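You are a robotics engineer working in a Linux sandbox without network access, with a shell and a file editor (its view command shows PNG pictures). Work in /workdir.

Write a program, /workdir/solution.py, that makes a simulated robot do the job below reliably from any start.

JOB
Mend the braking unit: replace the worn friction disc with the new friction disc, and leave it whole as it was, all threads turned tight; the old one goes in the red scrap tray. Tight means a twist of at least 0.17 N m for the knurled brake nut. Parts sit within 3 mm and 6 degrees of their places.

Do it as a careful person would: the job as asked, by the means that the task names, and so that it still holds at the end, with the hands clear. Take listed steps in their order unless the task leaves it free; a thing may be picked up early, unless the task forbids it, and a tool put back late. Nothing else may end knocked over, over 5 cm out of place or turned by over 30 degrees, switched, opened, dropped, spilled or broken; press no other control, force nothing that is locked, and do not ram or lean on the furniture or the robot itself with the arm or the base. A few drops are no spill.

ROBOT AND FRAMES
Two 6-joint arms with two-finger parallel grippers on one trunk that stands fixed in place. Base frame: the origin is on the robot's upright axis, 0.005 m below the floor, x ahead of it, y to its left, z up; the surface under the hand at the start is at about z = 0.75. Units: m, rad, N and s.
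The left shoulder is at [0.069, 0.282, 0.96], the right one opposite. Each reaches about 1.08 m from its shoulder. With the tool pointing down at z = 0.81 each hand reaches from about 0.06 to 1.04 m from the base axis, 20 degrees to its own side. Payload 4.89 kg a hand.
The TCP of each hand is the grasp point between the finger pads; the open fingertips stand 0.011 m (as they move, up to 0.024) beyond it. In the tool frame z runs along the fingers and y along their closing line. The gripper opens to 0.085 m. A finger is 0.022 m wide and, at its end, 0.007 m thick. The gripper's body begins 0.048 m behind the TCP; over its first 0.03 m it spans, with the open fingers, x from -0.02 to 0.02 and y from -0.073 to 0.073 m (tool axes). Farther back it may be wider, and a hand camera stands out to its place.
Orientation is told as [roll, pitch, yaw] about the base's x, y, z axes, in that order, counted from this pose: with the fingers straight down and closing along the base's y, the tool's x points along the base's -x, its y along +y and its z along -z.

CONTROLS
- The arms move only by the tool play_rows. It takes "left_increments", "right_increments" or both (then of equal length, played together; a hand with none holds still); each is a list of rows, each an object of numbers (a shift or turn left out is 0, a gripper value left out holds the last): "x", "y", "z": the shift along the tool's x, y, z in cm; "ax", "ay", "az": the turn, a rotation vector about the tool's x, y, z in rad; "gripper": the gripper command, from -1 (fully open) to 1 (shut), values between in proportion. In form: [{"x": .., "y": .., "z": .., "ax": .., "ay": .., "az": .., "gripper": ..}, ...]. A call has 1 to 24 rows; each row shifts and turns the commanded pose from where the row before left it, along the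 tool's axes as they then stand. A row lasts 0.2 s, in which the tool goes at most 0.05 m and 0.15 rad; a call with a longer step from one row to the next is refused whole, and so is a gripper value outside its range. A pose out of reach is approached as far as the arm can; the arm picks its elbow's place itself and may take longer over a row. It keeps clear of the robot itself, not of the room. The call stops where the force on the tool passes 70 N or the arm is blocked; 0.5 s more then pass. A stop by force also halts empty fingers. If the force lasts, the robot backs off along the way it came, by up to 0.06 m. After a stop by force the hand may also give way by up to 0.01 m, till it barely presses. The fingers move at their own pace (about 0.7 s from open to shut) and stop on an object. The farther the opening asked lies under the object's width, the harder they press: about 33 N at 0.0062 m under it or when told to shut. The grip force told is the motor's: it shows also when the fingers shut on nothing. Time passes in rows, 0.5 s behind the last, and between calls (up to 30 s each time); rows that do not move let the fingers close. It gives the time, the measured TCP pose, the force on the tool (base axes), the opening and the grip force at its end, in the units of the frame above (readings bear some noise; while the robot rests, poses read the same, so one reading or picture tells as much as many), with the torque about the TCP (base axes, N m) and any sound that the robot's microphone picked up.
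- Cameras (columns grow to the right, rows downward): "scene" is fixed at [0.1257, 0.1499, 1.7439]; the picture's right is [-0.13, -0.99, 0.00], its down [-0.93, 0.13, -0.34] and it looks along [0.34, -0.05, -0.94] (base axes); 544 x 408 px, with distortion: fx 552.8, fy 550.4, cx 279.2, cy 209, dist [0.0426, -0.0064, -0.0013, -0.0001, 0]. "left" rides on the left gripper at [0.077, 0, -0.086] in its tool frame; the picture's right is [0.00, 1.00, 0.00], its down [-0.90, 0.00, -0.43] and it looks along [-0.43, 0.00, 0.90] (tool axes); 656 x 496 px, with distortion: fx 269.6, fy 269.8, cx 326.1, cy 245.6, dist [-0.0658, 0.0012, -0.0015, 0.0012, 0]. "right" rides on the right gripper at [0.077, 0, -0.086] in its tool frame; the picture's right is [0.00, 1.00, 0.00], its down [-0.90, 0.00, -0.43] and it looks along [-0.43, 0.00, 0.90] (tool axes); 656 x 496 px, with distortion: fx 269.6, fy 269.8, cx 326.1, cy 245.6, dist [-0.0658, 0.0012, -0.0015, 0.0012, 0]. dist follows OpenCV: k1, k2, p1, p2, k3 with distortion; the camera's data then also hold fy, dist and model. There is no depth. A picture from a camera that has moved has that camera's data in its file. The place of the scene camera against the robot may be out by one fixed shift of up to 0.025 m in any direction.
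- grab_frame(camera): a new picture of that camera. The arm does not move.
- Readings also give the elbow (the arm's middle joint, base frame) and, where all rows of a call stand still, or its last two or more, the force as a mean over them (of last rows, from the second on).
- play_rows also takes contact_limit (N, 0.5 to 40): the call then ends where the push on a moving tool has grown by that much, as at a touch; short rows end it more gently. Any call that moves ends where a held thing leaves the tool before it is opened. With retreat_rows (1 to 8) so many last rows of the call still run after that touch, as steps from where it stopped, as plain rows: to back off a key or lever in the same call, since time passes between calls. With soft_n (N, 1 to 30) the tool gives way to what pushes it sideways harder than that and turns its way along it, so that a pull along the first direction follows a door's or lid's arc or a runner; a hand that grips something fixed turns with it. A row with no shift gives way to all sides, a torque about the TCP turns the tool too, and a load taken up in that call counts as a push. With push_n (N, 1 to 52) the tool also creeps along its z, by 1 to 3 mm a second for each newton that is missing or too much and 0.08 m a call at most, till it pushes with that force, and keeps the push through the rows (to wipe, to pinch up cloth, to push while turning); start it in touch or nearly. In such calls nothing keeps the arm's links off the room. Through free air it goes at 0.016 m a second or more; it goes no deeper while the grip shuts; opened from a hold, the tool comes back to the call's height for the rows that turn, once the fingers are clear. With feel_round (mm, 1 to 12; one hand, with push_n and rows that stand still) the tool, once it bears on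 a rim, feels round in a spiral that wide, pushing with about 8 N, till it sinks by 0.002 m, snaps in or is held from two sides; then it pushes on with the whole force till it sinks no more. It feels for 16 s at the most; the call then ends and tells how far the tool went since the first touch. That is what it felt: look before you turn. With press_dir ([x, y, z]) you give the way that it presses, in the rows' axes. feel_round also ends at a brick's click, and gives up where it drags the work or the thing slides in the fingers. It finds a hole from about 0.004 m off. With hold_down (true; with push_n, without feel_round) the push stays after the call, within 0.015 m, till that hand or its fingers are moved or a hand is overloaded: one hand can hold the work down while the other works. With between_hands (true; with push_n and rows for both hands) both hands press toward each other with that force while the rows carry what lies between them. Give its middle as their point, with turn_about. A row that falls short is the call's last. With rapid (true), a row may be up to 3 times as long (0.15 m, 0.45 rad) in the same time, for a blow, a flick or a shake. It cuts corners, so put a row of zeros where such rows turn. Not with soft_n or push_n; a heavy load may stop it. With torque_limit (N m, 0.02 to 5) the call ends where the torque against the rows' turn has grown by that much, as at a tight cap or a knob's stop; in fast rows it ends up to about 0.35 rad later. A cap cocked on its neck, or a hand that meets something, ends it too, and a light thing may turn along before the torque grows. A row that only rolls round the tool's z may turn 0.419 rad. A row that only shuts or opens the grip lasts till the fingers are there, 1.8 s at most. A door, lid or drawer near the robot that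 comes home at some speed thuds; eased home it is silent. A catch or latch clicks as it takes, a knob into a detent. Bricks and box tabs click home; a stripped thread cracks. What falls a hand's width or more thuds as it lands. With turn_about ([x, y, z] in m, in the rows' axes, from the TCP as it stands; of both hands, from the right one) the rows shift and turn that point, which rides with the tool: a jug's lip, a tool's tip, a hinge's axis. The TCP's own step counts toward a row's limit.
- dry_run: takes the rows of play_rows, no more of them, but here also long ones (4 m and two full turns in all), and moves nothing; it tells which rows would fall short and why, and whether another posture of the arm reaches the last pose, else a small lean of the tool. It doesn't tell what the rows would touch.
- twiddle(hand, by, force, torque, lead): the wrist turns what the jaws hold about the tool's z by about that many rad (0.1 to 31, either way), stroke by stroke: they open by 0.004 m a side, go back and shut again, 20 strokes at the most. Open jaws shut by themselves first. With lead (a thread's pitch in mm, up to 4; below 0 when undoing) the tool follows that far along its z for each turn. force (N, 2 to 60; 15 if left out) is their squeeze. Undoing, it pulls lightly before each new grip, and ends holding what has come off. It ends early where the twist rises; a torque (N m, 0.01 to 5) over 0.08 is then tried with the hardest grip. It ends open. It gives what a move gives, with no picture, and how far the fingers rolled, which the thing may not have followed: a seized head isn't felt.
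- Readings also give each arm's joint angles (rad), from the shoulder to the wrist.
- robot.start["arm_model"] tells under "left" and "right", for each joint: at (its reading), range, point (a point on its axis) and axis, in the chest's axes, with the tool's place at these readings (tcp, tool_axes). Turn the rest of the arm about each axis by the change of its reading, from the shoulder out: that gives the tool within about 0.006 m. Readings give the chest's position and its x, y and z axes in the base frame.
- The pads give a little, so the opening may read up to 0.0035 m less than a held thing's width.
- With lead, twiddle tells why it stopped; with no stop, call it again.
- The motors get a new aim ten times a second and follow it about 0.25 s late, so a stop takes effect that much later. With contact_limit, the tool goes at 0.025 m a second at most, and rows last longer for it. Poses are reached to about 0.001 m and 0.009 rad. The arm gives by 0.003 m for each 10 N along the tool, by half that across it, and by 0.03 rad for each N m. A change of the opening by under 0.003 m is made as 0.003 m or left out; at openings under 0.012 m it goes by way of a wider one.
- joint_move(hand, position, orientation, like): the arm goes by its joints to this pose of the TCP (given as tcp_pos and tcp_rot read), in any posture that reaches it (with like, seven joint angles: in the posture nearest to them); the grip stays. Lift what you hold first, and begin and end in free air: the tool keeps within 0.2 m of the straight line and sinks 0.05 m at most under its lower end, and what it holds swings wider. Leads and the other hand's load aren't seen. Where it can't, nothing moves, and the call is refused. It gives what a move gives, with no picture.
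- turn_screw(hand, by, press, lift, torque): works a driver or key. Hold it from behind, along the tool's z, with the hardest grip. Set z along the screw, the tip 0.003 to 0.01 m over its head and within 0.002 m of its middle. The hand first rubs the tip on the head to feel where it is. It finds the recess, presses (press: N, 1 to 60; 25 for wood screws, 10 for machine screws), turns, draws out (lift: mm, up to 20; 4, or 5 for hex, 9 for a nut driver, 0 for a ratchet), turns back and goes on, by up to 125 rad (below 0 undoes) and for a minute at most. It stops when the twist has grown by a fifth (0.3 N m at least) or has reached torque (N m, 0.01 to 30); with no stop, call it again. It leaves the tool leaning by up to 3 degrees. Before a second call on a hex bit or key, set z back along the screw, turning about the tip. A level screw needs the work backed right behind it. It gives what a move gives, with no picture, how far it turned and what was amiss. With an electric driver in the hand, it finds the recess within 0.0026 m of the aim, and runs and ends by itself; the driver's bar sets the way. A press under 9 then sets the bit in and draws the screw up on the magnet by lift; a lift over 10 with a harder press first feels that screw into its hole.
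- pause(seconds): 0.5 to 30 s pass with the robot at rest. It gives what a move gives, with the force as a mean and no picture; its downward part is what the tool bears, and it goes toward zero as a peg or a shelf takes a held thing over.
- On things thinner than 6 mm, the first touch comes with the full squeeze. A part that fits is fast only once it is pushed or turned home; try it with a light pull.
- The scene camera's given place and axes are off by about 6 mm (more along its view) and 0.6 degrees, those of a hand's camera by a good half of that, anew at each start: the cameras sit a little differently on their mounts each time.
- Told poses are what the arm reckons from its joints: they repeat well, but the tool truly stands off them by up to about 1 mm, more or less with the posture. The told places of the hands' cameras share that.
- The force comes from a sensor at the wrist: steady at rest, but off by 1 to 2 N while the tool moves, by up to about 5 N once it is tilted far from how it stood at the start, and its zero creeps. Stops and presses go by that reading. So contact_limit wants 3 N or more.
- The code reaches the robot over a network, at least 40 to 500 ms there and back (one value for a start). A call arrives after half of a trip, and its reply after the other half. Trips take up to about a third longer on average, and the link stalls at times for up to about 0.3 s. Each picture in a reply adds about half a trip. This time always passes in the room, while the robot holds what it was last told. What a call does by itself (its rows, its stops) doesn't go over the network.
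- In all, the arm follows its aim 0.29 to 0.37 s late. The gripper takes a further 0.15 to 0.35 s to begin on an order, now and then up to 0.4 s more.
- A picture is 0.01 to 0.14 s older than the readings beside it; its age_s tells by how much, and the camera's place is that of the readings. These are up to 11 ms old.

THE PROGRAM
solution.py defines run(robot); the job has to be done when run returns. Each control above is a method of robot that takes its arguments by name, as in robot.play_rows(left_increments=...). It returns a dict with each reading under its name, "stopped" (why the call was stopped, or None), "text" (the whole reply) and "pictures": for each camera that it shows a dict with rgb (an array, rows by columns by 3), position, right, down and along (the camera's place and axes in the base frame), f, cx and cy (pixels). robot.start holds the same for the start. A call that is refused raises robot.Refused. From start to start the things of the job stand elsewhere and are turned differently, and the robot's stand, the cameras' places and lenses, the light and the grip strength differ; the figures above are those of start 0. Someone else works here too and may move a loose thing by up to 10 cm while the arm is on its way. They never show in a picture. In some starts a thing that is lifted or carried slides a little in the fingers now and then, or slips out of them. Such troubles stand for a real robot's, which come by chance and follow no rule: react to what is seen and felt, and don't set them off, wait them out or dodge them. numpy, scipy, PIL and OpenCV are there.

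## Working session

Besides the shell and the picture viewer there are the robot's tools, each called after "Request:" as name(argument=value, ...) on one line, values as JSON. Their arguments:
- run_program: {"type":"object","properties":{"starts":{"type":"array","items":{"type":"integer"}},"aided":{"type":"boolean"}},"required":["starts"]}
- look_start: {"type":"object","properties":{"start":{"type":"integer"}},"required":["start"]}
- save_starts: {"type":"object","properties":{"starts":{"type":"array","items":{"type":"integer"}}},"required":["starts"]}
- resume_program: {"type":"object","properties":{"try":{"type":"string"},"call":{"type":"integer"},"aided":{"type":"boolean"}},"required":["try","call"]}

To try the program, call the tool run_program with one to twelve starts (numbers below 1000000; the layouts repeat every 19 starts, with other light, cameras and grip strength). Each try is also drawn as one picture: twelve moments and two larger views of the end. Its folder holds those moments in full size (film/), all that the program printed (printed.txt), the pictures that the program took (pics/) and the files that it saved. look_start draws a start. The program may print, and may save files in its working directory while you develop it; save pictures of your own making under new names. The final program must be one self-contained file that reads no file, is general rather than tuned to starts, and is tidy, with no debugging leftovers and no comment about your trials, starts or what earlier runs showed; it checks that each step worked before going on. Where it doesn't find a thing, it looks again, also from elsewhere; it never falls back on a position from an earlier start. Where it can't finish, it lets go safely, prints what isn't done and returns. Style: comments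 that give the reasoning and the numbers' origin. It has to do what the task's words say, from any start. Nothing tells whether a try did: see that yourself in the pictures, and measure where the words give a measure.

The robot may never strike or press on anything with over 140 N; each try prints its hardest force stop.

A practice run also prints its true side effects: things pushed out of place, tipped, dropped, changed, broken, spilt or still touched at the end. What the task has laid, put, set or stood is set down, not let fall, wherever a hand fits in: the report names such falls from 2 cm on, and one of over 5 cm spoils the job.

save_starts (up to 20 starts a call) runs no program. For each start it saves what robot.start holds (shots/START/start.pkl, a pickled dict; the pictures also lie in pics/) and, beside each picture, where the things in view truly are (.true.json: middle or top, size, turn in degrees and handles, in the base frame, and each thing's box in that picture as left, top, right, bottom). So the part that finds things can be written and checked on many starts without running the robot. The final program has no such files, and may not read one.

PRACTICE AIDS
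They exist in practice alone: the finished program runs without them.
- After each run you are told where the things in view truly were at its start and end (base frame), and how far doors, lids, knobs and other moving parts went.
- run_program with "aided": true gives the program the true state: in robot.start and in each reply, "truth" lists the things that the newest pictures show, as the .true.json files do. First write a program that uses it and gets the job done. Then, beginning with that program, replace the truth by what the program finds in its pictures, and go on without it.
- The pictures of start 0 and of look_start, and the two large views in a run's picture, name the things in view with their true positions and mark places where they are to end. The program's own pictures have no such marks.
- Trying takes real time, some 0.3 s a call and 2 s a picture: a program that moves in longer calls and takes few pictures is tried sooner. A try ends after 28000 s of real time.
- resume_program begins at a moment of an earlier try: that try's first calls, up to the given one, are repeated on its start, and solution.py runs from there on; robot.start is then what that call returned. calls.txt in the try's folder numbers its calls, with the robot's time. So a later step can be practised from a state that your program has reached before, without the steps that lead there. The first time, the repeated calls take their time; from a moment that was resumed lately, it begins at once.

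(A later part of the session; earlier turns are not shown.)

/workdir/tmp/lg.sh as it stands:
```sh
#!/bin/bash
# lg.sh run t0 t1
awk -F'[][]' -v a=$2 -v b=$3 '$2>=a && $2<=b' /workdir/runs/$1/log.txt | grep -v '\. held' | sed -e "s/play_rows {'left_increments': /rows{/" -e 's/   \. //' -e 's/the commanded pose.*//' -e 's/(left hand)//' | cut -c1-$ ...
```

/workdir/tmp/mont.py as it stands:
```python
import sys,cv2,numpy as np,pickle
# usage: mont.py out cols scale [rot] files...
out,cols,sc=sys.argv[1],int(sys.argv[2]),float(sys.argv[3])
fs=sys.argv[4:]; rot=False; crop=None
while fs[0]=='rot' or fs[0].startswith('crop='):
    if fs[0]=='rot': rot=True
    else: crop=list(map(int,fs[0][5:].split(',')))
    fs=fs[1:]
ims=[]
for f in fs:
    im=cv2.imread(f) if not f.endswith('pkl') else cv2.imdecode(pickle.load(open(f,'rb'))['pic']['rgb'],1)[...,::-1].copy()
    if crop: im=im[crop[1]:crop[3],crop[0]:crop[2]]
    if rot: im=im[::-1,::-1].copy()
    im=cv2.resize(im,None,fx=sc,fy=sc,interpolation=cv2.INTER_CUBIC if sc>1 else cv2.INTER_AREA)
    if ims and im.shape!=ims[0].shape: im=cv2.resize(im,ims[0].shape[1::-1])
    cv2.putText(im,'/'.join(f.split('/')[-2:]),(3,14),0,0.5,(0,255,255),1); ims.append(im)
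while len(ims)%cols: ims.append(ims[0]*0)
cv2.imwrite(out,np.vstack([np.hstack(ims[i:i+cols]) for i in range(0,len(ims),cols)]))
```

View /workdir/tmp/m.png

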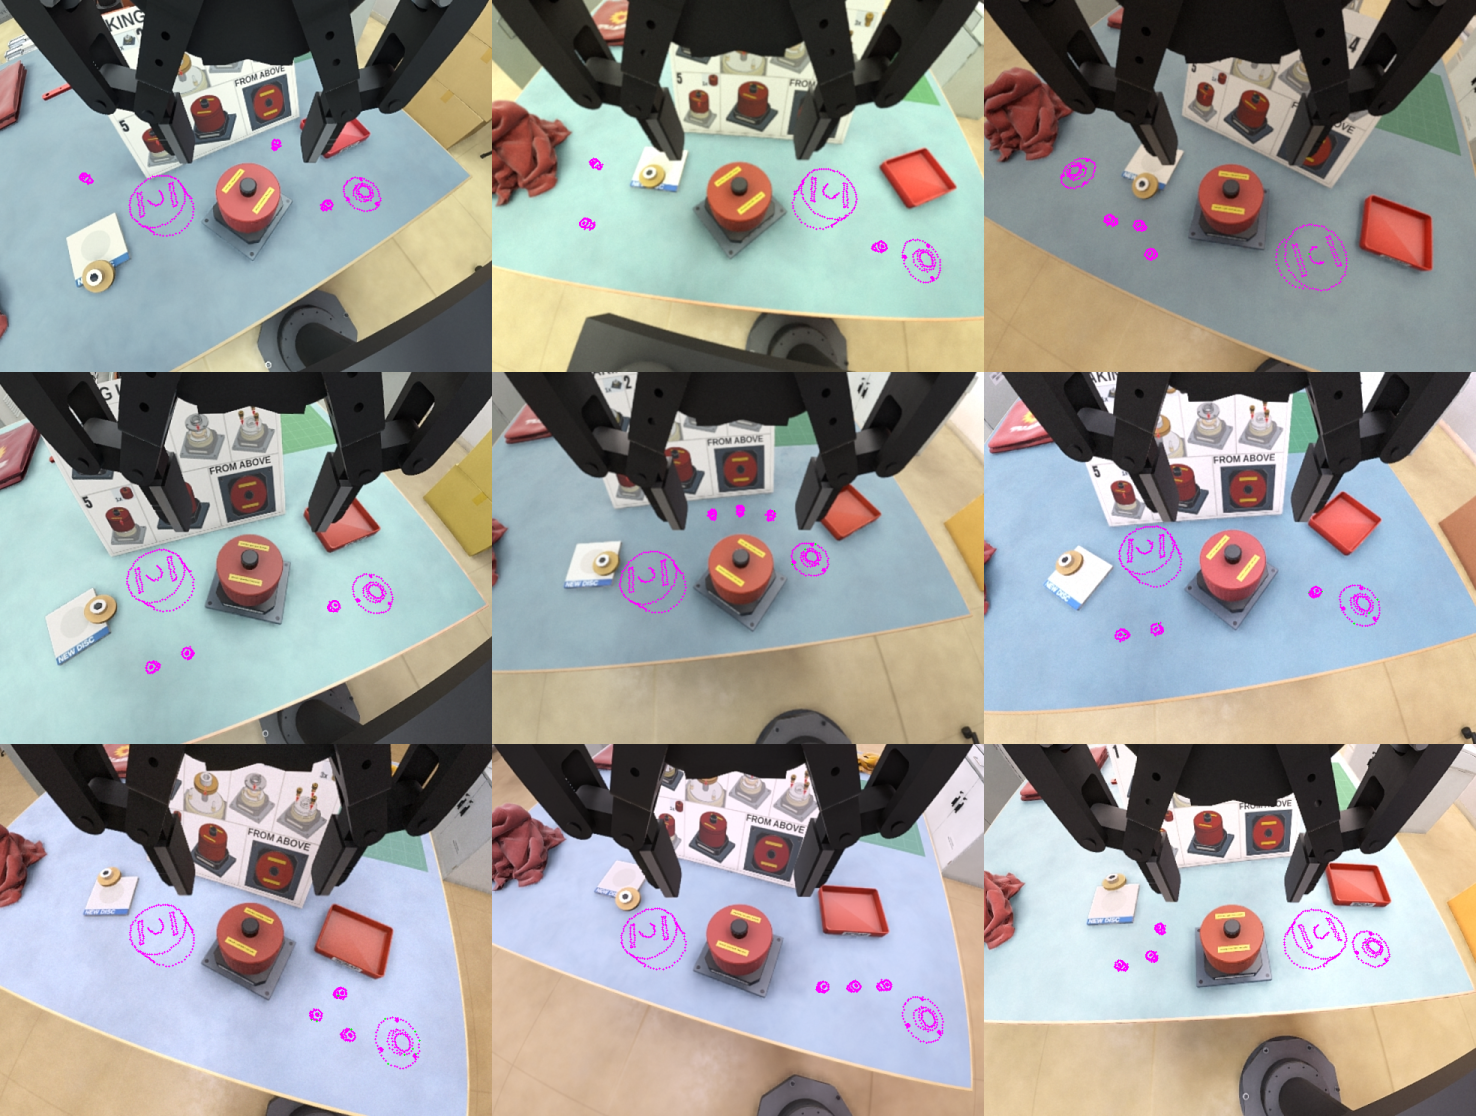

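Request:
run_program(starts=[38,40,41,43,44,46,47,48,50,51,54,56], aided=true)

```text
start 38: the program ran to its end; ended at 1581 s after 706 calls; force stops 0; side effects: none; picture: runs/015_start38/film.png
truly, at the start (base frame, m): braking unit middle [0.454, 0.14, 0.788], turned -55.0 degrees; new friction disc middle [0.424, 0.449, 0.76], turned 122.0 degrees; red brake cover middle [0.454, 0.14, 0.832], turned -55.0 degrees; red scrap tray top [0.586, -0.145, 0.747], turned -82.0 degrees; red scrap tray middle [0.586, -0.145, 0.755], turned -82.0 degrees; brake leaflet middle [0.73, 0.137, 0.875], turned -82.0 degrees; spares board middle [0.483, 0.454, 0.747], turned -78.0 degrees
truly, at the end (base frame, m): braking unit middle [0.454, 0.14, 0.788], turned -55.0 degrees; new friction disc middle [0.454, 0.14, 0.819], turned 65.0 degrees; pressure plate middle [0.454, 0.14, 0.827], turned -55.0 degrees; knurled brake nut middle [0.485, 0.161, 0.837], turned 54.0 degrees; knurled brake nut middle [0.421, 0.156, 0.837], turned 24.0 degrees; knurled brake nut middle [0.457, 0.103, 0.837], turned -8.0 degrees; red brake cover middle [0.587, 0.213, 0.789], turned -68.0 degrees; worn friction disc middle [0.587, -0.145, 0.757], turned -97.0 degrees; red scrap tray top [0.586, -0.145, 0.747], turned -82.0 degrees; brake leaflet middle [0.732, 0.137, 0.875], turned -82.0 degrees; spares board middle [0.484, 0.454, 0.747], turned -78.0 degrees
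[479 v37] HARNESS drop ('the worn disc', False) hand from unit [ 0.102 -0.223  0.155]
[479 v37] put the worn disc in the scrap tray: the worn disc has slipped out of the fingers
[627 v58] HARNESS drop ('the new disc', True) hand from unit [-0.033  0.31   0.165]
[627 v58] fit the new disc: the new disc has slipped out of the fingers
[745 v73] HARNESS drop ('the pressure plate', True) hand from unit [-0.011 -0.035  0.154]
[745 v73] fit the pressure plate: the pressure plate has slipped out of the fingers
[856 v88] fit and tighten nut 1: the fingers met something beside nut 1
[989 v95] nut 1 is down and holds 0.23 N m
[1117 v102] nut 2 is down and holds 0.22 N m
[1370 v124] nut 3 is down and holds 0.22 N m
[1407 v129] HARNESS drop ('the cover', True) hand from unit [0.001 0.    0.218]
[1407 v129] fit the cover: the cover has slipped out of the fingers
[1475 v137] fit the cover: the fingers cannot get at the cover
[1501 v142] fit the cover: the fingers cannot get at the cover
[1526 v147] fit the cover: the fingers cannot get at the cover
[1552 v152] fit the cover: the fingers cannot get at the cover
[1578 v157] fit the cover: the fingers cannot get at the cover
[1578 v157] Not done: fit the cover; press the cover home; take the hand away

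start 40: the program ran to its end; ended at 721 s after 303 calls; force stops 0; side effects: none; picture: runs/015_start40/film.png
truly, at the start (base frame, m): braking unit middle [0.666, 0.091, 0.794], turned -99.0 degrees; new friction disc middle [0.863, 0.327, 0.767], turned 60.0 degrees; red brake cover middle [0.666, 0.091, 0.838], turned -99.0 degrees; red scrap tray top [0.602, -0.14, 0.753], turned -113.0 degrees; red scrap tray middle [0.602, -0.14, 0.761], turned -113.0 degrees; spares board middle [0.902, 0.352, 0.753], turned -125.0 degrees
truly, at the end (base frame, m): 
[128 v19] HARNESS drop ('the cover', False) hand from unit [0.056 0.172 0.124]
[128 v19] take the cover off: the cover has slipped out of the fingers
[394 v32] HARNESS drop ('nut 2', False) hand from unit [0.108 0.176 0.073]
[394 v32] undo nut 2: nut 2 has slipped out of the fingers
[548 v41] HARNESS drop ('nut 3', False) hand from unit [0.108 0.172 0.155]
[548 v41] undo nut 3: nut 3 has slipped out of the fingers
[606 v49] undo nut 3: the fingers cannot get at nut 3
[634 v54] undo nut 3: the fingers cannot get at nut 3
[661 v59] undo nut 3: the fingers cannot get at nut 3
[689 v64] undo nut 3: the fingers cannot get at nut 3
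[716 v69] undo nut 3: the fingers cannot get at nut 3
[716 v69] Not done: undo nut 3; take the pressure plate off; put the worn disc in the scrap tray; fit the new disc; fit the pressure plate; fit and tighten nut 1; fit and tighten nut 2; fit and tighten nut 3; fit the cover; press the cover home; take the hand away

start 41: the program ran to its end; ended at 1634 s after 734 calls; force stops 0; side effects: none; picture: runs/015_start41/film.png
truly, at the start (base frame, m): braking unit middle [0.732, 0.141, 0.783], turned -111.0 degrees; new friction disc middle [0.829, 0.314, 0.755], turned -147.0 degrees; red brake cover middle [0.732, 0.141, 0.827], turned -111.0 degrees; red scrap tray top [0.617, -0.187, 0.742], turned -124.0 degrees; red scrap tray middle [0.617, -0.187, 0.75], turned -124.0 degrees; spares board middle [0.889, 0.296, 0.742], turned -121.0 degrees
truly, at the end (base frame, m): braking unit middle [0.732, 0.14, 0.783], turned -111.0 degrees; red brake cover middle [0.732, 0.14, 0.827], turned -112.0 degrees; worn friction disc middle [0.614, -0.193, 0.752], turned -113.0 degrees; red scrap tray top [0.614, -0.193, 0.742], turned -122.0 degrees; brake leaflet middle [0.955, -0.005, 0.87], turned -133.0 degrees; spares board middle [0.889, 0.296, 0.742], turned -121.0 degrees
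[118 v19] HARNESS drop ('the cover', False) hand from unit [-0.033 -0.091  0.217]
[118 v19] take the cover off: the cover has slipped out of the fingers
[366 v34] HARNESS drop ('nut 2', False) hand from unit [0.025 0.227 0.072]
[366 v34] undo nut 2: nut 2 has slipped out of the fingers
[517 v43] HARNESS drop ('nut 3', False) hand from unit [-0.007  0.072  0.156]
[517 v43] undo nut 3: nut 3 has slipped out of the fingers
[674 v60] HARNESS drop ('the worn disc', False) hand from unit [-0.112 -0.318  0.156]
[674 v60] put the worn disc in the scrap tray: the worn disc has slipped out of the fingers
[747 v71] put the worn disc in the scrap tray: the fingers met something beside the worn disc
[963 v103] HARNESS drop ('nut 1', True) hand from unit [-0.004  0.169  0.156]
[963 v103] fit and tighten nut 1: nut 1 has slipped out of the fingers
[1138 v124] fit and tighten nut 1: nut 1 has slid in the fingers
[1290 v132] nut 1 is down and holds 0.21 N m
[1415 v139] nut 2 is down and holds 0.22 N m
[1539 v146] nut 3 is down and holds 0.21 N m
[1632 v158] the cover is home, pressed with 22 N
[1634 v158] Done: the new disc is in, the nuts are tight, the cover is on, the worn disc is in the tray.

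start 43: the program ran to its end; ended at 1045 s after 420 calls; force stops 0; side effects: none; picture: runs/015_start43/film.png
truly, at the start (base frame, m): braking unit middle [0.47, 0.04, 0.794], turned -88.0 degrees; new friction disc middle [0.582, 0.281, 0.767], turned 131.0 degrees; red brake cover middle [0.47, 0.04, 0.838], turned -88.0 degrees; red scrap tray top [0.537, -0.295, 0.753], turned -99.0 degrees; red scrap tray middle [0.537, -0.295, 0.762], turned -99.0 degrees; spares board middle [0.603, 0.318, 0.753], turned -119.0 degrees; brake leaflet middle [0.745, -0.118, 0.882], turned -100.0 degrees
truly, at the end (base frame, m): 
[130 v19] take the cover off: the cover has slipped out of the fingers
[551 v40] HARNESS drop ('the pressure plate', False) hand from unit [-0.045 -0.171  0.062]
[551 v40] take the pressure plate off: the pressure plate has slipped out of the fingers
[802 v68] HARNESS drop ('the pressure plate', True) hand from unit [-0.047 -0.146  0.154]
[802 v68] fit the pressure plate: the pressure plate has slipped out of the fingers
[874 v76] fit the pressure plate: the jaws missed the pressure plate
[915 v81] fit the pressure plate: the jaws missed the pressure plate
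[955 v86] fit the pressure plate: the jaws missed the pressure plate
[994 v91] fit the pressure plate: the jaws missed the pressure plate
[1035 v96] fit the pressure plate: the jaws missed the pressure plate
[1035 v96] Not done: fit the pressure plate; fit and tighten nut 1; fit and tighten nut 2; fit and tighten nut 3; fit the cover; press the cover home; take the hand away

start 44: the program ran to its end; ended at 1349 s after 646 calls; force stops 0; side effects: none; picture: runs/015_start44/film.png
truly, at the start (base frame, m): braking unit middle [0.735, 0.148, 0.795], turned -158.0 degrees; new friction disc middle [0.732, 0.4, 0.761], turned -155.0 degrees; red brake cover middle [0.735, 0.148, 0.84], turned -158.0 degrees; red scrap tray top [0.635, -0.174, 0.754], turned -120.0 degrees; spares board middle [0.836, 0.312, 0.754], turned -106.0 degrees; red scrap tray middle [0.635, -0.174, 0.763], turned -120.0 degrees; brake leaflet middle [0.867, -0.148, 0.883], turned -121.0 degrees
truly, at the end (base frame, m): braking unit middle [0.735, 0.148, 0.795], turned -158.0 degrees; new friction disc middle [0.735, 0.148, 0.827], turned -158.0 degrees; pressure plate middle [0.735, 0.148, 0.835], turned -158.0 degrees; knurled brake nut middle [0.749, 0.114, 0.845], turned -84.0 degrees; knurled brake nut middle [0.758, 0.177, 0.845], turned -79.0 degrees; knurled brake nut middle [0.699, 0.153, 0.845], turned -80.0 degrees; red brake cover middle [0.489, -0.174, 0.797], turned 100.0 degrees; worn friction disc middle [0.635, -0.174, 0.765], turned 174.0 degrees; red scrap tray top [0.635, -0.174, 0.754], turned -120.0 degrees; spares board middle [0.836, 0.312, 0.754], turned -106.0 degrees; brake leaflet middle [0.867, -0.148, 0.883], turned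 -121.0 degrees
[417 v32] HARNESS drop ('the pressure plate', False) hand from unit [0.029 0.117 0.154]
[417 v32] take the pressure plate off: the pressure plate has slipped out of the fingers
[592 v56] HARNESS drop ('the new disc', True) hand from unit [-0.004  0.252  0.145]
[592 v56] fit the new disc: the new disc has slipped out of the fingers
[741 v78] HARNESS drop ('nut 1', True) hand from unit [ 0.013 -0.073  0.156]
[741 v78] fit and tighten nut 1: nut 1 has slipped out of the fingers
[900 v88] nut 1 is down and holds 0.23 N m
[1022 v95] nut 2 is down and holds 0.22 N m
[1138 v102] nut 3 is down and holds 0.23 N m
[1172 v107] HARNESS drop ('the cover', True) hand from unit [-0.051 -0.047  0.218]
[1172 v107] fit the cover: the cover has slipped out of the fingers
[1248 v120] fit the cover: the fingers cannot get at the cover
[1272 v125] fit the cover: the fingers cannot get at the cover
[1297 v130] fit the cover: the fingers cannot get at the cover
[1322 v135] fit the cover: the fingers cannot get at the cover
[1346 v140] fit the cover: the fingers cannot get at the cover
[1346 v140] Not done: fit the cover; press the cover home; take the hand away

start 46: the program ran to its end; ended at 719 s after 318 calls; force stops 0; side effects: hbrake nut2 is still touched; picture: runs/015_start46/film.png
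truly, at the start (base frame, m): braking unit middle [0.898, 0.172, 0.781], turned 165.0 degrees; new friction disc middle [1.108, 0.232, 0.754], turned -2.0 degrees; red brake cover middle [0.898, 0.172, 0.825], turned 165.0 degrees; red scrap tray top [0.737, -0.184, 0.74], turned -140.0 degrees; red scrap tray middle [0.737, -0.184, 0.748], turned -140.0 degrees
truly, at the end (base frame, m): braking unit middle [0.898, 0.172, 0.781], turned 165.0 degrees; new friction disc middle [1.108, 0.232, 0.754], turned -2.0 degrees; pressure plate middle [0.898, 0.172, 0.82], turned 165.0 degrees; knurled brake nut middle [0.743, 0.116, 0.749], turned 88.0 degrees; knurled brake nut middle [0.607, -0.129, 0.745], turned 70.0 degrees; knurled brake nut middle [0.861, 0.328, 1.035], turned -15.0 degrees; red brake cover middle [0.689, -0.016, 0.782], turned 156.0 degrees; worn friction disc middle [0.898, 0.172, 0.812], turned 165.0 degrees; red scrap tray top [0.737, -0.184, 0.74], turned -140.0 degrees; spares board middle [1.121, 0.231, 0.74], turned -139.0 degrees
[131 v23] HARNESS drop ('the cover', False) hand from unit [-0.076 -0.148  0.217]
[131 v23] take the cover off: the cover has slipped out of the fingers
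[419 v43] HARNESS drop ('nut 2', False) hand from unit [-0.018  0.016  0.311]
[419 v43] undo nut 2: nut 2 has slipped out of the fingers
[604 v57] HARNESS drop ('nut 3', False) hand from unit [-0.027  0.026  0.321]
[604 v57] undo nut 3: nut 3 has slipped out of the fingers
[643 v61] undo nut 3: there is no room to set nut 3 down
[650 v63] undo nut 3: there is no room to set nut 3 down
[658 v65] undo nut 3: there is no room to set nut 3 down
[665 v67] undo nut 3: there is no room to set nut 3 down
[673 v69] undo nut 3: there is no room to set nut 3 down
[673 v69] Not done: undo nut 3; take the pressure plate off; put the worn disc in the scrap tray; fit the new disc; fit the pressure plate; fit and tighten nut 1; fit and tighten nut 2; fit and tighten nut 3; fit the cover; press the cover home; take the hand away
[680 v71] let go: there is no room to set nut 3 down
[688 v73] let go: there is no room to set nut 3 down
[695 v75] let go: there is no room to set nut 3 down
[703 v77] let go: there is no room to set nut 3 down
[710 v79] let go: there is no room to set nut 3 down
[718 v81] let go: there is no room to set nut 3 down

start 47: the program ran to its end; ended at 271 s after 143 calls; force stops 0; side effects: none; picture: runs/015_start47/film.png
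truly, at the start (base frame, m): braking unit middle [0.719, 0.079, 0.79], turned -129.0 degrees; new friction disc middle [0.75, 0.492, 0.763], turned 56.0 degrees; red brake cover middle [0.719, 0.079, 0.834], turned -129.0 degrees; red scrap tray top [0.908, -0.102, 0.749], turned -69.0 degrees; spares board middle [0.765, 0.459, 0.749], turned -112.0 degrees; red scrap tray middle [0.908, -0.102, 0.758], turned -69.0 degrees; brake leaflet middle [1.009, 0.236, 0.878], turned -83.0 degrees
truly, at the end (base frame, m): braking unit middle [0.719, 0.079, 0.79], turned -129.0 degrees; new friction disc middle [0.75, 0.492, 0.763], turned 56.0 degrees; pressure plate middle [0.719, 0.079, 0.829], turned -129.0 degrees; knurled brake nut middle [0.747, 0.055, 0.839], turned -129.0 degrees; knurled brake nut middle [0.725, 0.115, 0.839], turned -129.0 degrees; knurled brake nut middle [0.684, 0.066, 0.839], turned -129.0 degrees; red brake cover middle [0.764, 0.301, 0.791], turned 92.0 degrees; worn friction disc middle [0.719, 0.079, 0.821], turned -129.0 degrees; red scrap tray top [0.908, -0.102, 0.749], turned -69.0 degrees; brake leaflet middle [1.009, 0.236, 0.878], turned -83.0 degrees; spares board middle [0.765, 0.459, 0.749], turned -112.0 degrees
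[115 v19] HARNESS drop ('the cover', False) hand from unit [0.056 0.147 0.219]
[115 v19] take the cover off: the cover has slipped out of the fingers
[170 v27] take the cover off: the fingers cannot get at the cover
[195 v32] take the cover off: the fingers cannot get at the cover
[220 v37] take the cover off: the fingers cannot get at the cover
[244 v42] take the cover off: the fingers cannot get at the cover
[268 v47] take the cover off: the fingers cannot get at the cover
[268 v47] Not done: take the cover off; find the nuts; undo nut 1; undo nut 2; undo nut 3; take the pressure plate off; put the worn disc in the scrap tray; fit the new disc; fit the pressure plate; fit and tighten nut 1; fit and tighten nut 2; fit and tighten nut 3; fit the cover; press the cover home; take the hand away

start 48: the program ran to its end; ended at 679 s after 276 calls; force stops 0; side effects: none; picture: runs/015_start48/film.png
truly, at the start (base frame, m): braking unit middle [0.399, 0.305, 0.795], turned -102.0 degrees; new friction disc middle [0.512, 0.495, 0.768], turned -22.0 degrees; red brake cover middle [0.399, 0.305, 0.84], turned -102.0 degrees; red scrap tray top [0.568, -0.11, 0.754], turned -91.0 degrees; brake leaflet middle [0.754, 0.087, 0.883], turned -92.0 degrees; red scrap tray middle [0.568, -0.11, 0.763], turned -91.0 degrees; spares board middle [0.528, 0.47, 0.754], turned -103.0 degrees; red t-shirt middle [0.568, 0.832, 0.793], its own corners (two of the hem, then the upper outer ends) [[0.435, 0.831, 0.752], [0.576, 0.847, 0.752], [0.47, 0.733, 0.754], [0.489, 0.889, 0.752]], the middle of its top edge [0.699, 0.799, 0.759], 13% lying open
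truly, at the end (base frame, m): braking unit middle [0.399, 0.305, 0.795], turned -102.0 degrees; new friction disc middle [0.513, 0.495, 0.769], turned -22.0 degrees; pressure plate middle [0.399, 0.305, 0.835], turned -102.0 degrees; knurled brake nut middle [0.587, 0.325, 0.763], turned -174.0 degrees; knurled brake nut middle [0.389, 0.529, 0.763], turned -147.0 degrees; knurled brake nut middle [0.452, 0.451, 0.76], turned 68.0 degrees; red brake cover middle [0.419, 0.141, 0.796], turned -126.0 degrees; worn friction disc middle [0.399, 0.305, 0.827], turned -102.0 degrees; red scrap tray top [0.568, -0.11, 0.754], turned -91.0 degrees; spares board middle [0.53, 0.47, 0.754], turned -102.0 degrees
[432 v29] HARNESS drop ('nut 3', False) hand from unit [0.059 0.203 0.155]
[432 v29] undo nut 3: nut 3 has slipped out of the fingers
[504 v38] undo nut 3: the fingers met something beside nut 3
[552 v44] undo nut 3: the fingers met something beside nut 3
[587 v49] undo nut 3: the fingers cannot get at nut 3
[626 v55] undo nut 3: the fingers met something beside nut 3
[669 v61] undo nut 3: the fingers met something beside nut 3
[669 v61] Not done: undo nut 3; take the pressure plate off; put the worn disc in the scrap tray; fit the new disc; fit the pressure plate; fit and tighten nut 1; fit and tighten nut 2; fit and tighten nut 3; fit the cover; press the cover home; take the hand away

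start 50: the program ran to its end; ended at 2485 s after 943 calls; force stops 0; side effects: none; picture: runs/015_start50/film.png
truly, at the start (base frame, m): braking unit middle [0.833, 0.14, 0.793], turned -47.0 degrees; new friction disc middle [0.932, 0.484, 0.766], turned 65.0 degrees; red brake cover middle [0.833, 0.14, 0.837], turned -47.0 degrees; red scrap tray top [0.929, -0.154, 0.752], turned -59.0 degrees
truly, at the end (base frame, m): braking unit middle [0.833, 0.14, 0.793], turned -47.0 degrees; red brake cover middle [0.833, 0.14, 0.837], turned -47.0 degrees; worn friction disc middle [0.929, -0.152, 0.762], turned -41.0 degrees; red scrap tray top [0.929, -0.154, 0.752], turned -59.0 degrees; brake leaflet middle [1.096, 0.189, 0.881], turned -95.0 degrees; red scrap tray middle [0.929, -0.154, 0.761], turned -59.0 degrees
[635 v47] HARNESS drop ('the new disc', True) hand from unit [0.034 0.117 0.155]
[635 v47] fit the new disc: the new disc has slipped out of the fingers
[980 v80] fit the pressure plate: the pressure plate has slipped out of the fingers
[1060 v88] HARNESS drop ('the pressure plate', True) hand from unit [-0.042 -0.088  0.153]
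[1060 v88] fit the pressure plate: the pressure plate has slipped out of the fingers
[1261 v108] HARNESS drop ('nut 1', True) hand from unit [0.026 0.026 0.156]
[1261 v108] fit and tighten nut 1: nut 1 has slipped out of the fingers
[1577 v130] nut 1 is down and holds 0.22 N m
[1616 v135] HARNESS drop ('nut 2', True) hand from unit [-0.076  0.203  0.146]
[1616 v135] fit and tighten nut 2: nut 2 has slipped out of the fingers
[1932 v157] nut 2 is down and holds 0.23 N m
[1975 v162] HARNESS drop ('nut 3', True) hand from unit [ 0.008 -0.036  0.155]
[1975 v162] fit and tighten nut 3: nut 3 has slipped out of the fingers
[2140 v177] fit and tighten nut 3: nut 3 has slipped out of the fingers
[2400 v193] nut 3 is down and holds 0.26 N m
[2483 v202] the cover is home, pressed with 26 N
[2485 v202] Done: the new disc is in, the nuts are tight, the cover is on, the worn disc is in the tray.

start 51: the program ran to its end; ended at 1201 s after 558 calls; force stops 0; side effects: none; picture: runs/015_start51/film.png
truly, at the start (base frame, m): braking unit middle [0.671, 0.086, 0.789], turned -136.0 degrees; new friction disc middle [0.97, 0.362, 0.762], turned -77.0 degrees; red brake cover middle [0.671, 0.086, 0.833], turned -136.0 degrees; red scrap tray top [0.631, -0.134, 0.748], turned -135.0 degrees; red scrap tray middle [0.631, -0.134, 0.756], turned -135.0 degrees
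truly, at the end (base frame, m): braking unit middle [0.671, 0.085, 0.789], turned -136.0 degrees; red brake cover middle [0.671, 0.085, 0.833], turned -136.0 degrees; worn friction disc middle [0.63, -0.136, 0.758], turned -65.0 degrees; red scrap tray top [0.63, -0.136, 0.748], turned -134.0 degrees; brake leaflet middle [0.945, 0.041, 0.877], turned -129.0 degrees; red scrap tray middle [0.63, -0.136, 0.756], turned -134.0 degrees
[467 v37] HARNESS drop ('the worn disc', False) hand from unit [-0.023 -0.124  0.155]
[467 v37] put the worn disc in the scrap tray: the worn disc has slipped out of the fingers
[896 v86] nut 1 is down and holds 0.21 N m
[1016 v93] nut 2 is down and holds 0.27 N m
[1137 v100] nut 3 is down and holds 0.25 N m
[1199 v109] the cover is home, pressed with 21 N
[1201 v109] Done: the new disc is in, the nuts are tight, the cover is on, the worn disc is in the tray.

start 54: the program ran to its end; ended at 1318 s after 571 calls; force stops 0; side effects: none; picture: runs/015_start54/film.png
truly, at the start (base frame, m): braking unit middle [0.493, 0.166, 0.786], turned -99.0 degrees; new friction disc middle [0.751, 0.409, 0.758], turned -92.0 degrees; red brake cover middle [0.493, 0.166, 0.831], turned -99.0 degrees; red scrap tray top [0.59, -0.19, 0.745], turned -106.0 degrees; spares board middle [0.687, 0.413, 0.745], turned -101.0 degrees; red scrap tray middle [0.59, -0.19, 0.754], turned -106.0 degrees; brake leaflet middle [0.842, 0.117, 0.874], turned -96.0 degrees
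truly, at the end (base frame, m): braking unit middle [0.493, 0.166, 0.786], turned -99.0 degrees; red brake cover middle [0.493, 0.166, 0.831], turned -99.0 degrees; worn friction disc middle [0.59, -0.19, 0.756], turned -130.0 degrees; red scrap tray top [0.59, -0.19, 0.745], turned -106.0 degrees; brake leaflet middle [0.842, 0.117, 0.874], turned -96.0 degrees; spares board middle [0.687, 0.413, 0.745], turned -101.0 degrees
[549 v47] HARNESS drop ('the new disc', True) hand from unit [0.07  0.064 0.162]
[549 v47] fit the new disc: the new disc has slipped out of the fingers
[671 v62] HARNESS drop ('the pressure plate', True) hand from unit [0.021 0.117 0.153]
[671 v62] fit the pressure plate: the pressure plate has slipped out of the fingers
[811 v77] HARNESS drop ('nut 1', True) hand from unit [0.023 0.145 0.145]
[811 v77] fit and tighten nut 1: nut 1 has slipped out of the fingers
[971 v87] nut 1 is down and holds 0.26 N m
[1102 v94] nut 2 is down and holds 0.22 N m
[1224 v101] nut 3 is down and holds 0.24 N m
[1316 v113] the cover is home, pressed with 27 N
[1318 v113] Done: the new disc is in, the nuts are tight, the cover is on, the worn disc is in the tray.

start 56: the program ran to its end; ended at 1695 s after 469 calls; force stops 0; side effects: hbrake cover on the floor; picture: runs/015_start56/film.png
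truly, at the start (base frame, m): braking unit middle [0.885, 0.162, 0.795], turned -120.0 degrees; new friction disc middle [1.066, 0.261, 0.768], turned 124.0 degrees; red brake cover middle [0.885, 0.162, 0.839], turned -120.0 degrees; red scrap tray top [0.615, -0.197, 0.754], turned -145.0 degrees; red scrap tray middle [0.615, -0.197, 0.763], turned -145.0 degrees; brake leaflet middle [0.942, -0.172, 0.883], turned -142.0 degrees
truly, at the end (base frame, m): braking unit middle [0.885, 0.162, 0.795], turned -120.0 degrees; new friction disc middle [1.066, 0.261, 0.768], turned 124.0 degrees; pressure plate middle [0.885, 0.162, 0.834], turned -120.0 degrees; knurled brake nut middle [0.918, 0.144, 0.844], turned -120.0 degrees; knurled brake nut middle [0.885, 0.199, 0.844], turned -120.0 degrees; knurled brake nut middle [0.853, 0.143, 0.844], turned -120.0 degrees; red brake cover middle [0.165, 0.252, 0.051], turned 68.0 degrees; worn friction disc middle [0.885, 0.162, 0.826], turned -120.0 degrees; red scrap tray top [0.615, -0.197, 0.754], turned -145.0 degrees; red scrap tray middle [0.615, -0.197, 0.763], turned -145.0 degrees; brake leaflet middle [0.943, -0.174, 0.883], turned -142.0 degrees
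[130 v19] HARNESS drop ('the cover', False) hand from unit [-0.042 -0.09   0.217]
[130 v19] take the cover off: the cover has slipped out of the fingers
[436 v56] take the cover off: the cover is not to be seen
[751 v93] take the cover off: the cover is not to be seen
[1059 v130] take the cover off: the cover is not to be seen
[1366 v167] take the cover off: the cover is not to be seen
[1680 v204] take the cover off: the cover is not to be seen
[1680 v204] Not done: take the cover off; find the nuts; undo nut 1; undo nut 2; undo nut 3; take the pressure plate off; put the worn disc in the scrap tray; fit the new disc; fit the pressure plate; fit and tighten nut 1; fit and tighten nut 2; fit and tighten nut 3; fit the cover; press the cover home; take the hand away
```

```bash
cd /workdir && python3 tmp/mont.py tmp/m.png 3 0.8 rot runs/015_start38/v136.pkl runs/015_start40/v048.pkl runs/015_start43/v074.pkl runs/015_start44/v119.pkl runs/015_start46/v061.pkl runs/015_start46/v060.pkl runs/015_start47/v026.pkl runs/015_start48/v036.pkl runs/015_start41/v069.pkl; for r in 38:1405:1476 40:546:607 43:800:875 44:1170:1249 47:113:171 48:430:505; do IFS=: read a b c <<< $r; echo == $a; tmp/lg.sh 015_start$a $b $c 330| grep -v 'rows\|view v'; done
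```

```text
== 38
[1407] PRINT HARNESS drop ('the cover', True) hand from unit [0.001 0.    0.218]
[1407] PRINT fit the cover: the cover has slipped out of the fingers
[1414] unit True [0.4547 0.1389 0.7431] y-54.9 t0.0 q [0.9] ERR [ 0.7 -1.1  0.1] yaw 0.1 truetilt 0
[1414] seated the cover False [0.1] ERR [-132.3  -74.1   43.1] yaw 13.1 truetilt 153
[1427] search the cover [('[0.5713 0.198  0.8311] y-124.6 t153.2', [0.92, 0.88, 0.78], 'ERR [-0.4 -1.   1.1] yaw -56.6 truetilt 153')]
[1469] inspect the cover True [0.5727 0.1983 0.8304] y177.1 t153.8 [0.9, 0.83, 0.81] ERR [ 0.4 -0.7  0.1] yaw 65.1 truetilt 153
[1475] PRINT fit the cover: the fingers cannot get at the cover
== 40
[548] PRINT HARNESS drop ('nut 3', False) hand from unit [0.108 0.172 0.155]
[548] PRINT undo nut 3: nut 3 has slipped out of the fingers
[562] unit True [0.6656 0.0909 0.7489] y-98.9 t0.0 q [0.97] 
[562] rise nut 3 None [0.09]
[574] search nut 3 [('[0.7953 0.2154 0.776 ] y-1.8 t180.0', [0.75, 0.76, 0.79], ''), ('[0.7958 0.1901 0.76  ] y2.0 t90.0', [0.88, 0.89, 0.45], '')]
[606] inspect nut 3 True [0.7952 0.2152 0.7761] y-3.6 t180.0 [0.88, 0.82, 0.86] 
[606] PRINT undo nut 3: the fingers cannot get at nut 3
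== 43
[802] PRINT HARNESS drop ('the pressure plate', True) hand from unit [-0.047 -0.146  0.154]
[802] PRINT fit the pressure plate: the pressure plate has slipped out of the fingers
[811] unit True [0.4697 0.0399 0.7498] y-88.1 t0.0 q [0.92] ERR [-0.3 -0.1  0.8] yaw -0.1 truetilt 0
[825] search the pressure plate [('[ 0.3631 -0.1331  0.7613] y-27.8 t0.0', [0.66, 0.57, 0.56], 'ERR [ 0.1 -0.1 12.3] yaw -59.8 truetilt 180')]
[860] inspect the pressure plate True [ 0.3628 -0.133   0.7615] y-27.7 t0.0 [0.63, 0.57, 0.58] ERR [-0.2  0.  12.5] yaw -59.7 truetilt 180
[860] grasp the pressure plate [-0.0061 -0.0035  0.0309] y30.0 t0.0 0.042 hand [ 0.3558 -0.1333  0.7924] y2.3 t0.0 room 0.0233
[874] PRINT fit the pressure plate: the jaws missed the pressure plate
== 44
[1172] PRINT HARNESS drop ('the cover', True) hand from unit [-0.051 -0.047  0.218]
[1172] PRINT fit the cover: the cover has slipped out of the fingers
[1180] unit True [0.7353 0.1482 0.7508] y-158.1 t0.0 q [0.91] ERR [0.3 0.2 0.8] yaw -0.1 truetilt 0
[1192] search the cover []
[1192] inspect the cover False
[1208] search the cover [('[ 0.4859 -0.1927  0.8362] y-87.0 t153.9', [0.98, 1.0], 'ERR [-0.4  1.4 -2.1] yaw -7.0 truetilt 153')]
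[1242] inspect the cover True [ 0.4859 -0.1939  0.8383] y-111.8 t153.5 [0.82, 0.77, 0.76] ERR [-0.2  0.4  0.1] yaw -31.8 truetilt 153
[1248] PRINT fit the cover: the fingers cannot get at the cover
== 47
[115] PRINT HARNESS drop ('the cover', False) hand from unit [0.056 0.147 0.219]
[115] PRINT take the cover off: the cover has slipped out of the fingers
[126] unit True [0.7188 0.0788 0.7458] y50.6 t0.0 q [0.67] ERR [-0.2 -0.2  0.8] yaw -0.4 truetilt 0
[126] seated the cover False [0.08] ERR [ -45.2 -222.2   43.8] yaw -41.4 truetilt 153
[138] search the cover [('[0.7519 0.3161 0.8335] y103.4 t154.2', [0.85, 0.89, 0.84], 'ERR [ 0.  -0.9  1.1] yaw 11.4 truetilt 153')]
[170] inspect the cover True [0.7517 0.3169 0.8331] y61.3 t153.8 [0.85, 0.87, 1.0] ERR [-0.3 -0.4  0.8] yaw -30.7 truetilt 153
[170] PRINT take the cover off: the fingers cannot get at the cover
== 48
[432] PRINT HARNESS drop ('nut 3', False) hand from unit [0.059 0.203 0.155]
[432] PRINT undo nut 3: nut 3 has slipped out of the fingers
[447] unit True [0.3985 0.3054 0.7506] y-101.3 t0.0 q [0.93] ERR [-0.5  0.4  0.6] yaw 0.7 truetilt 0
[447] rise nut 3 None [0.31]
[461] search nut 3 [('[0.4397 0.4563 0.7626] y28.8 t90.0', [0.67, 0.88, 0.83], 'ERR [-0.3  0.5  2.6] yaw 0.0 truetilt 90')]
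[492] inspect nut 3 True [0.4398 0.4558 0.7614] y27.8 t90.0 [0.8, 0.81, 0.68] ERR [-0.2 -0.1  1.4] yaw 0.0 truetilt 90
[492] grasp nut 3 [-0.0089  0.0106  0.02  ] y-50.1 t90.0 0.02 hand [0.4583 0.4483 0.7752] y-22.2 t0.0 room 0.0018
[504] PRINT undo nut 3: the fingers met something beside nut 3
```

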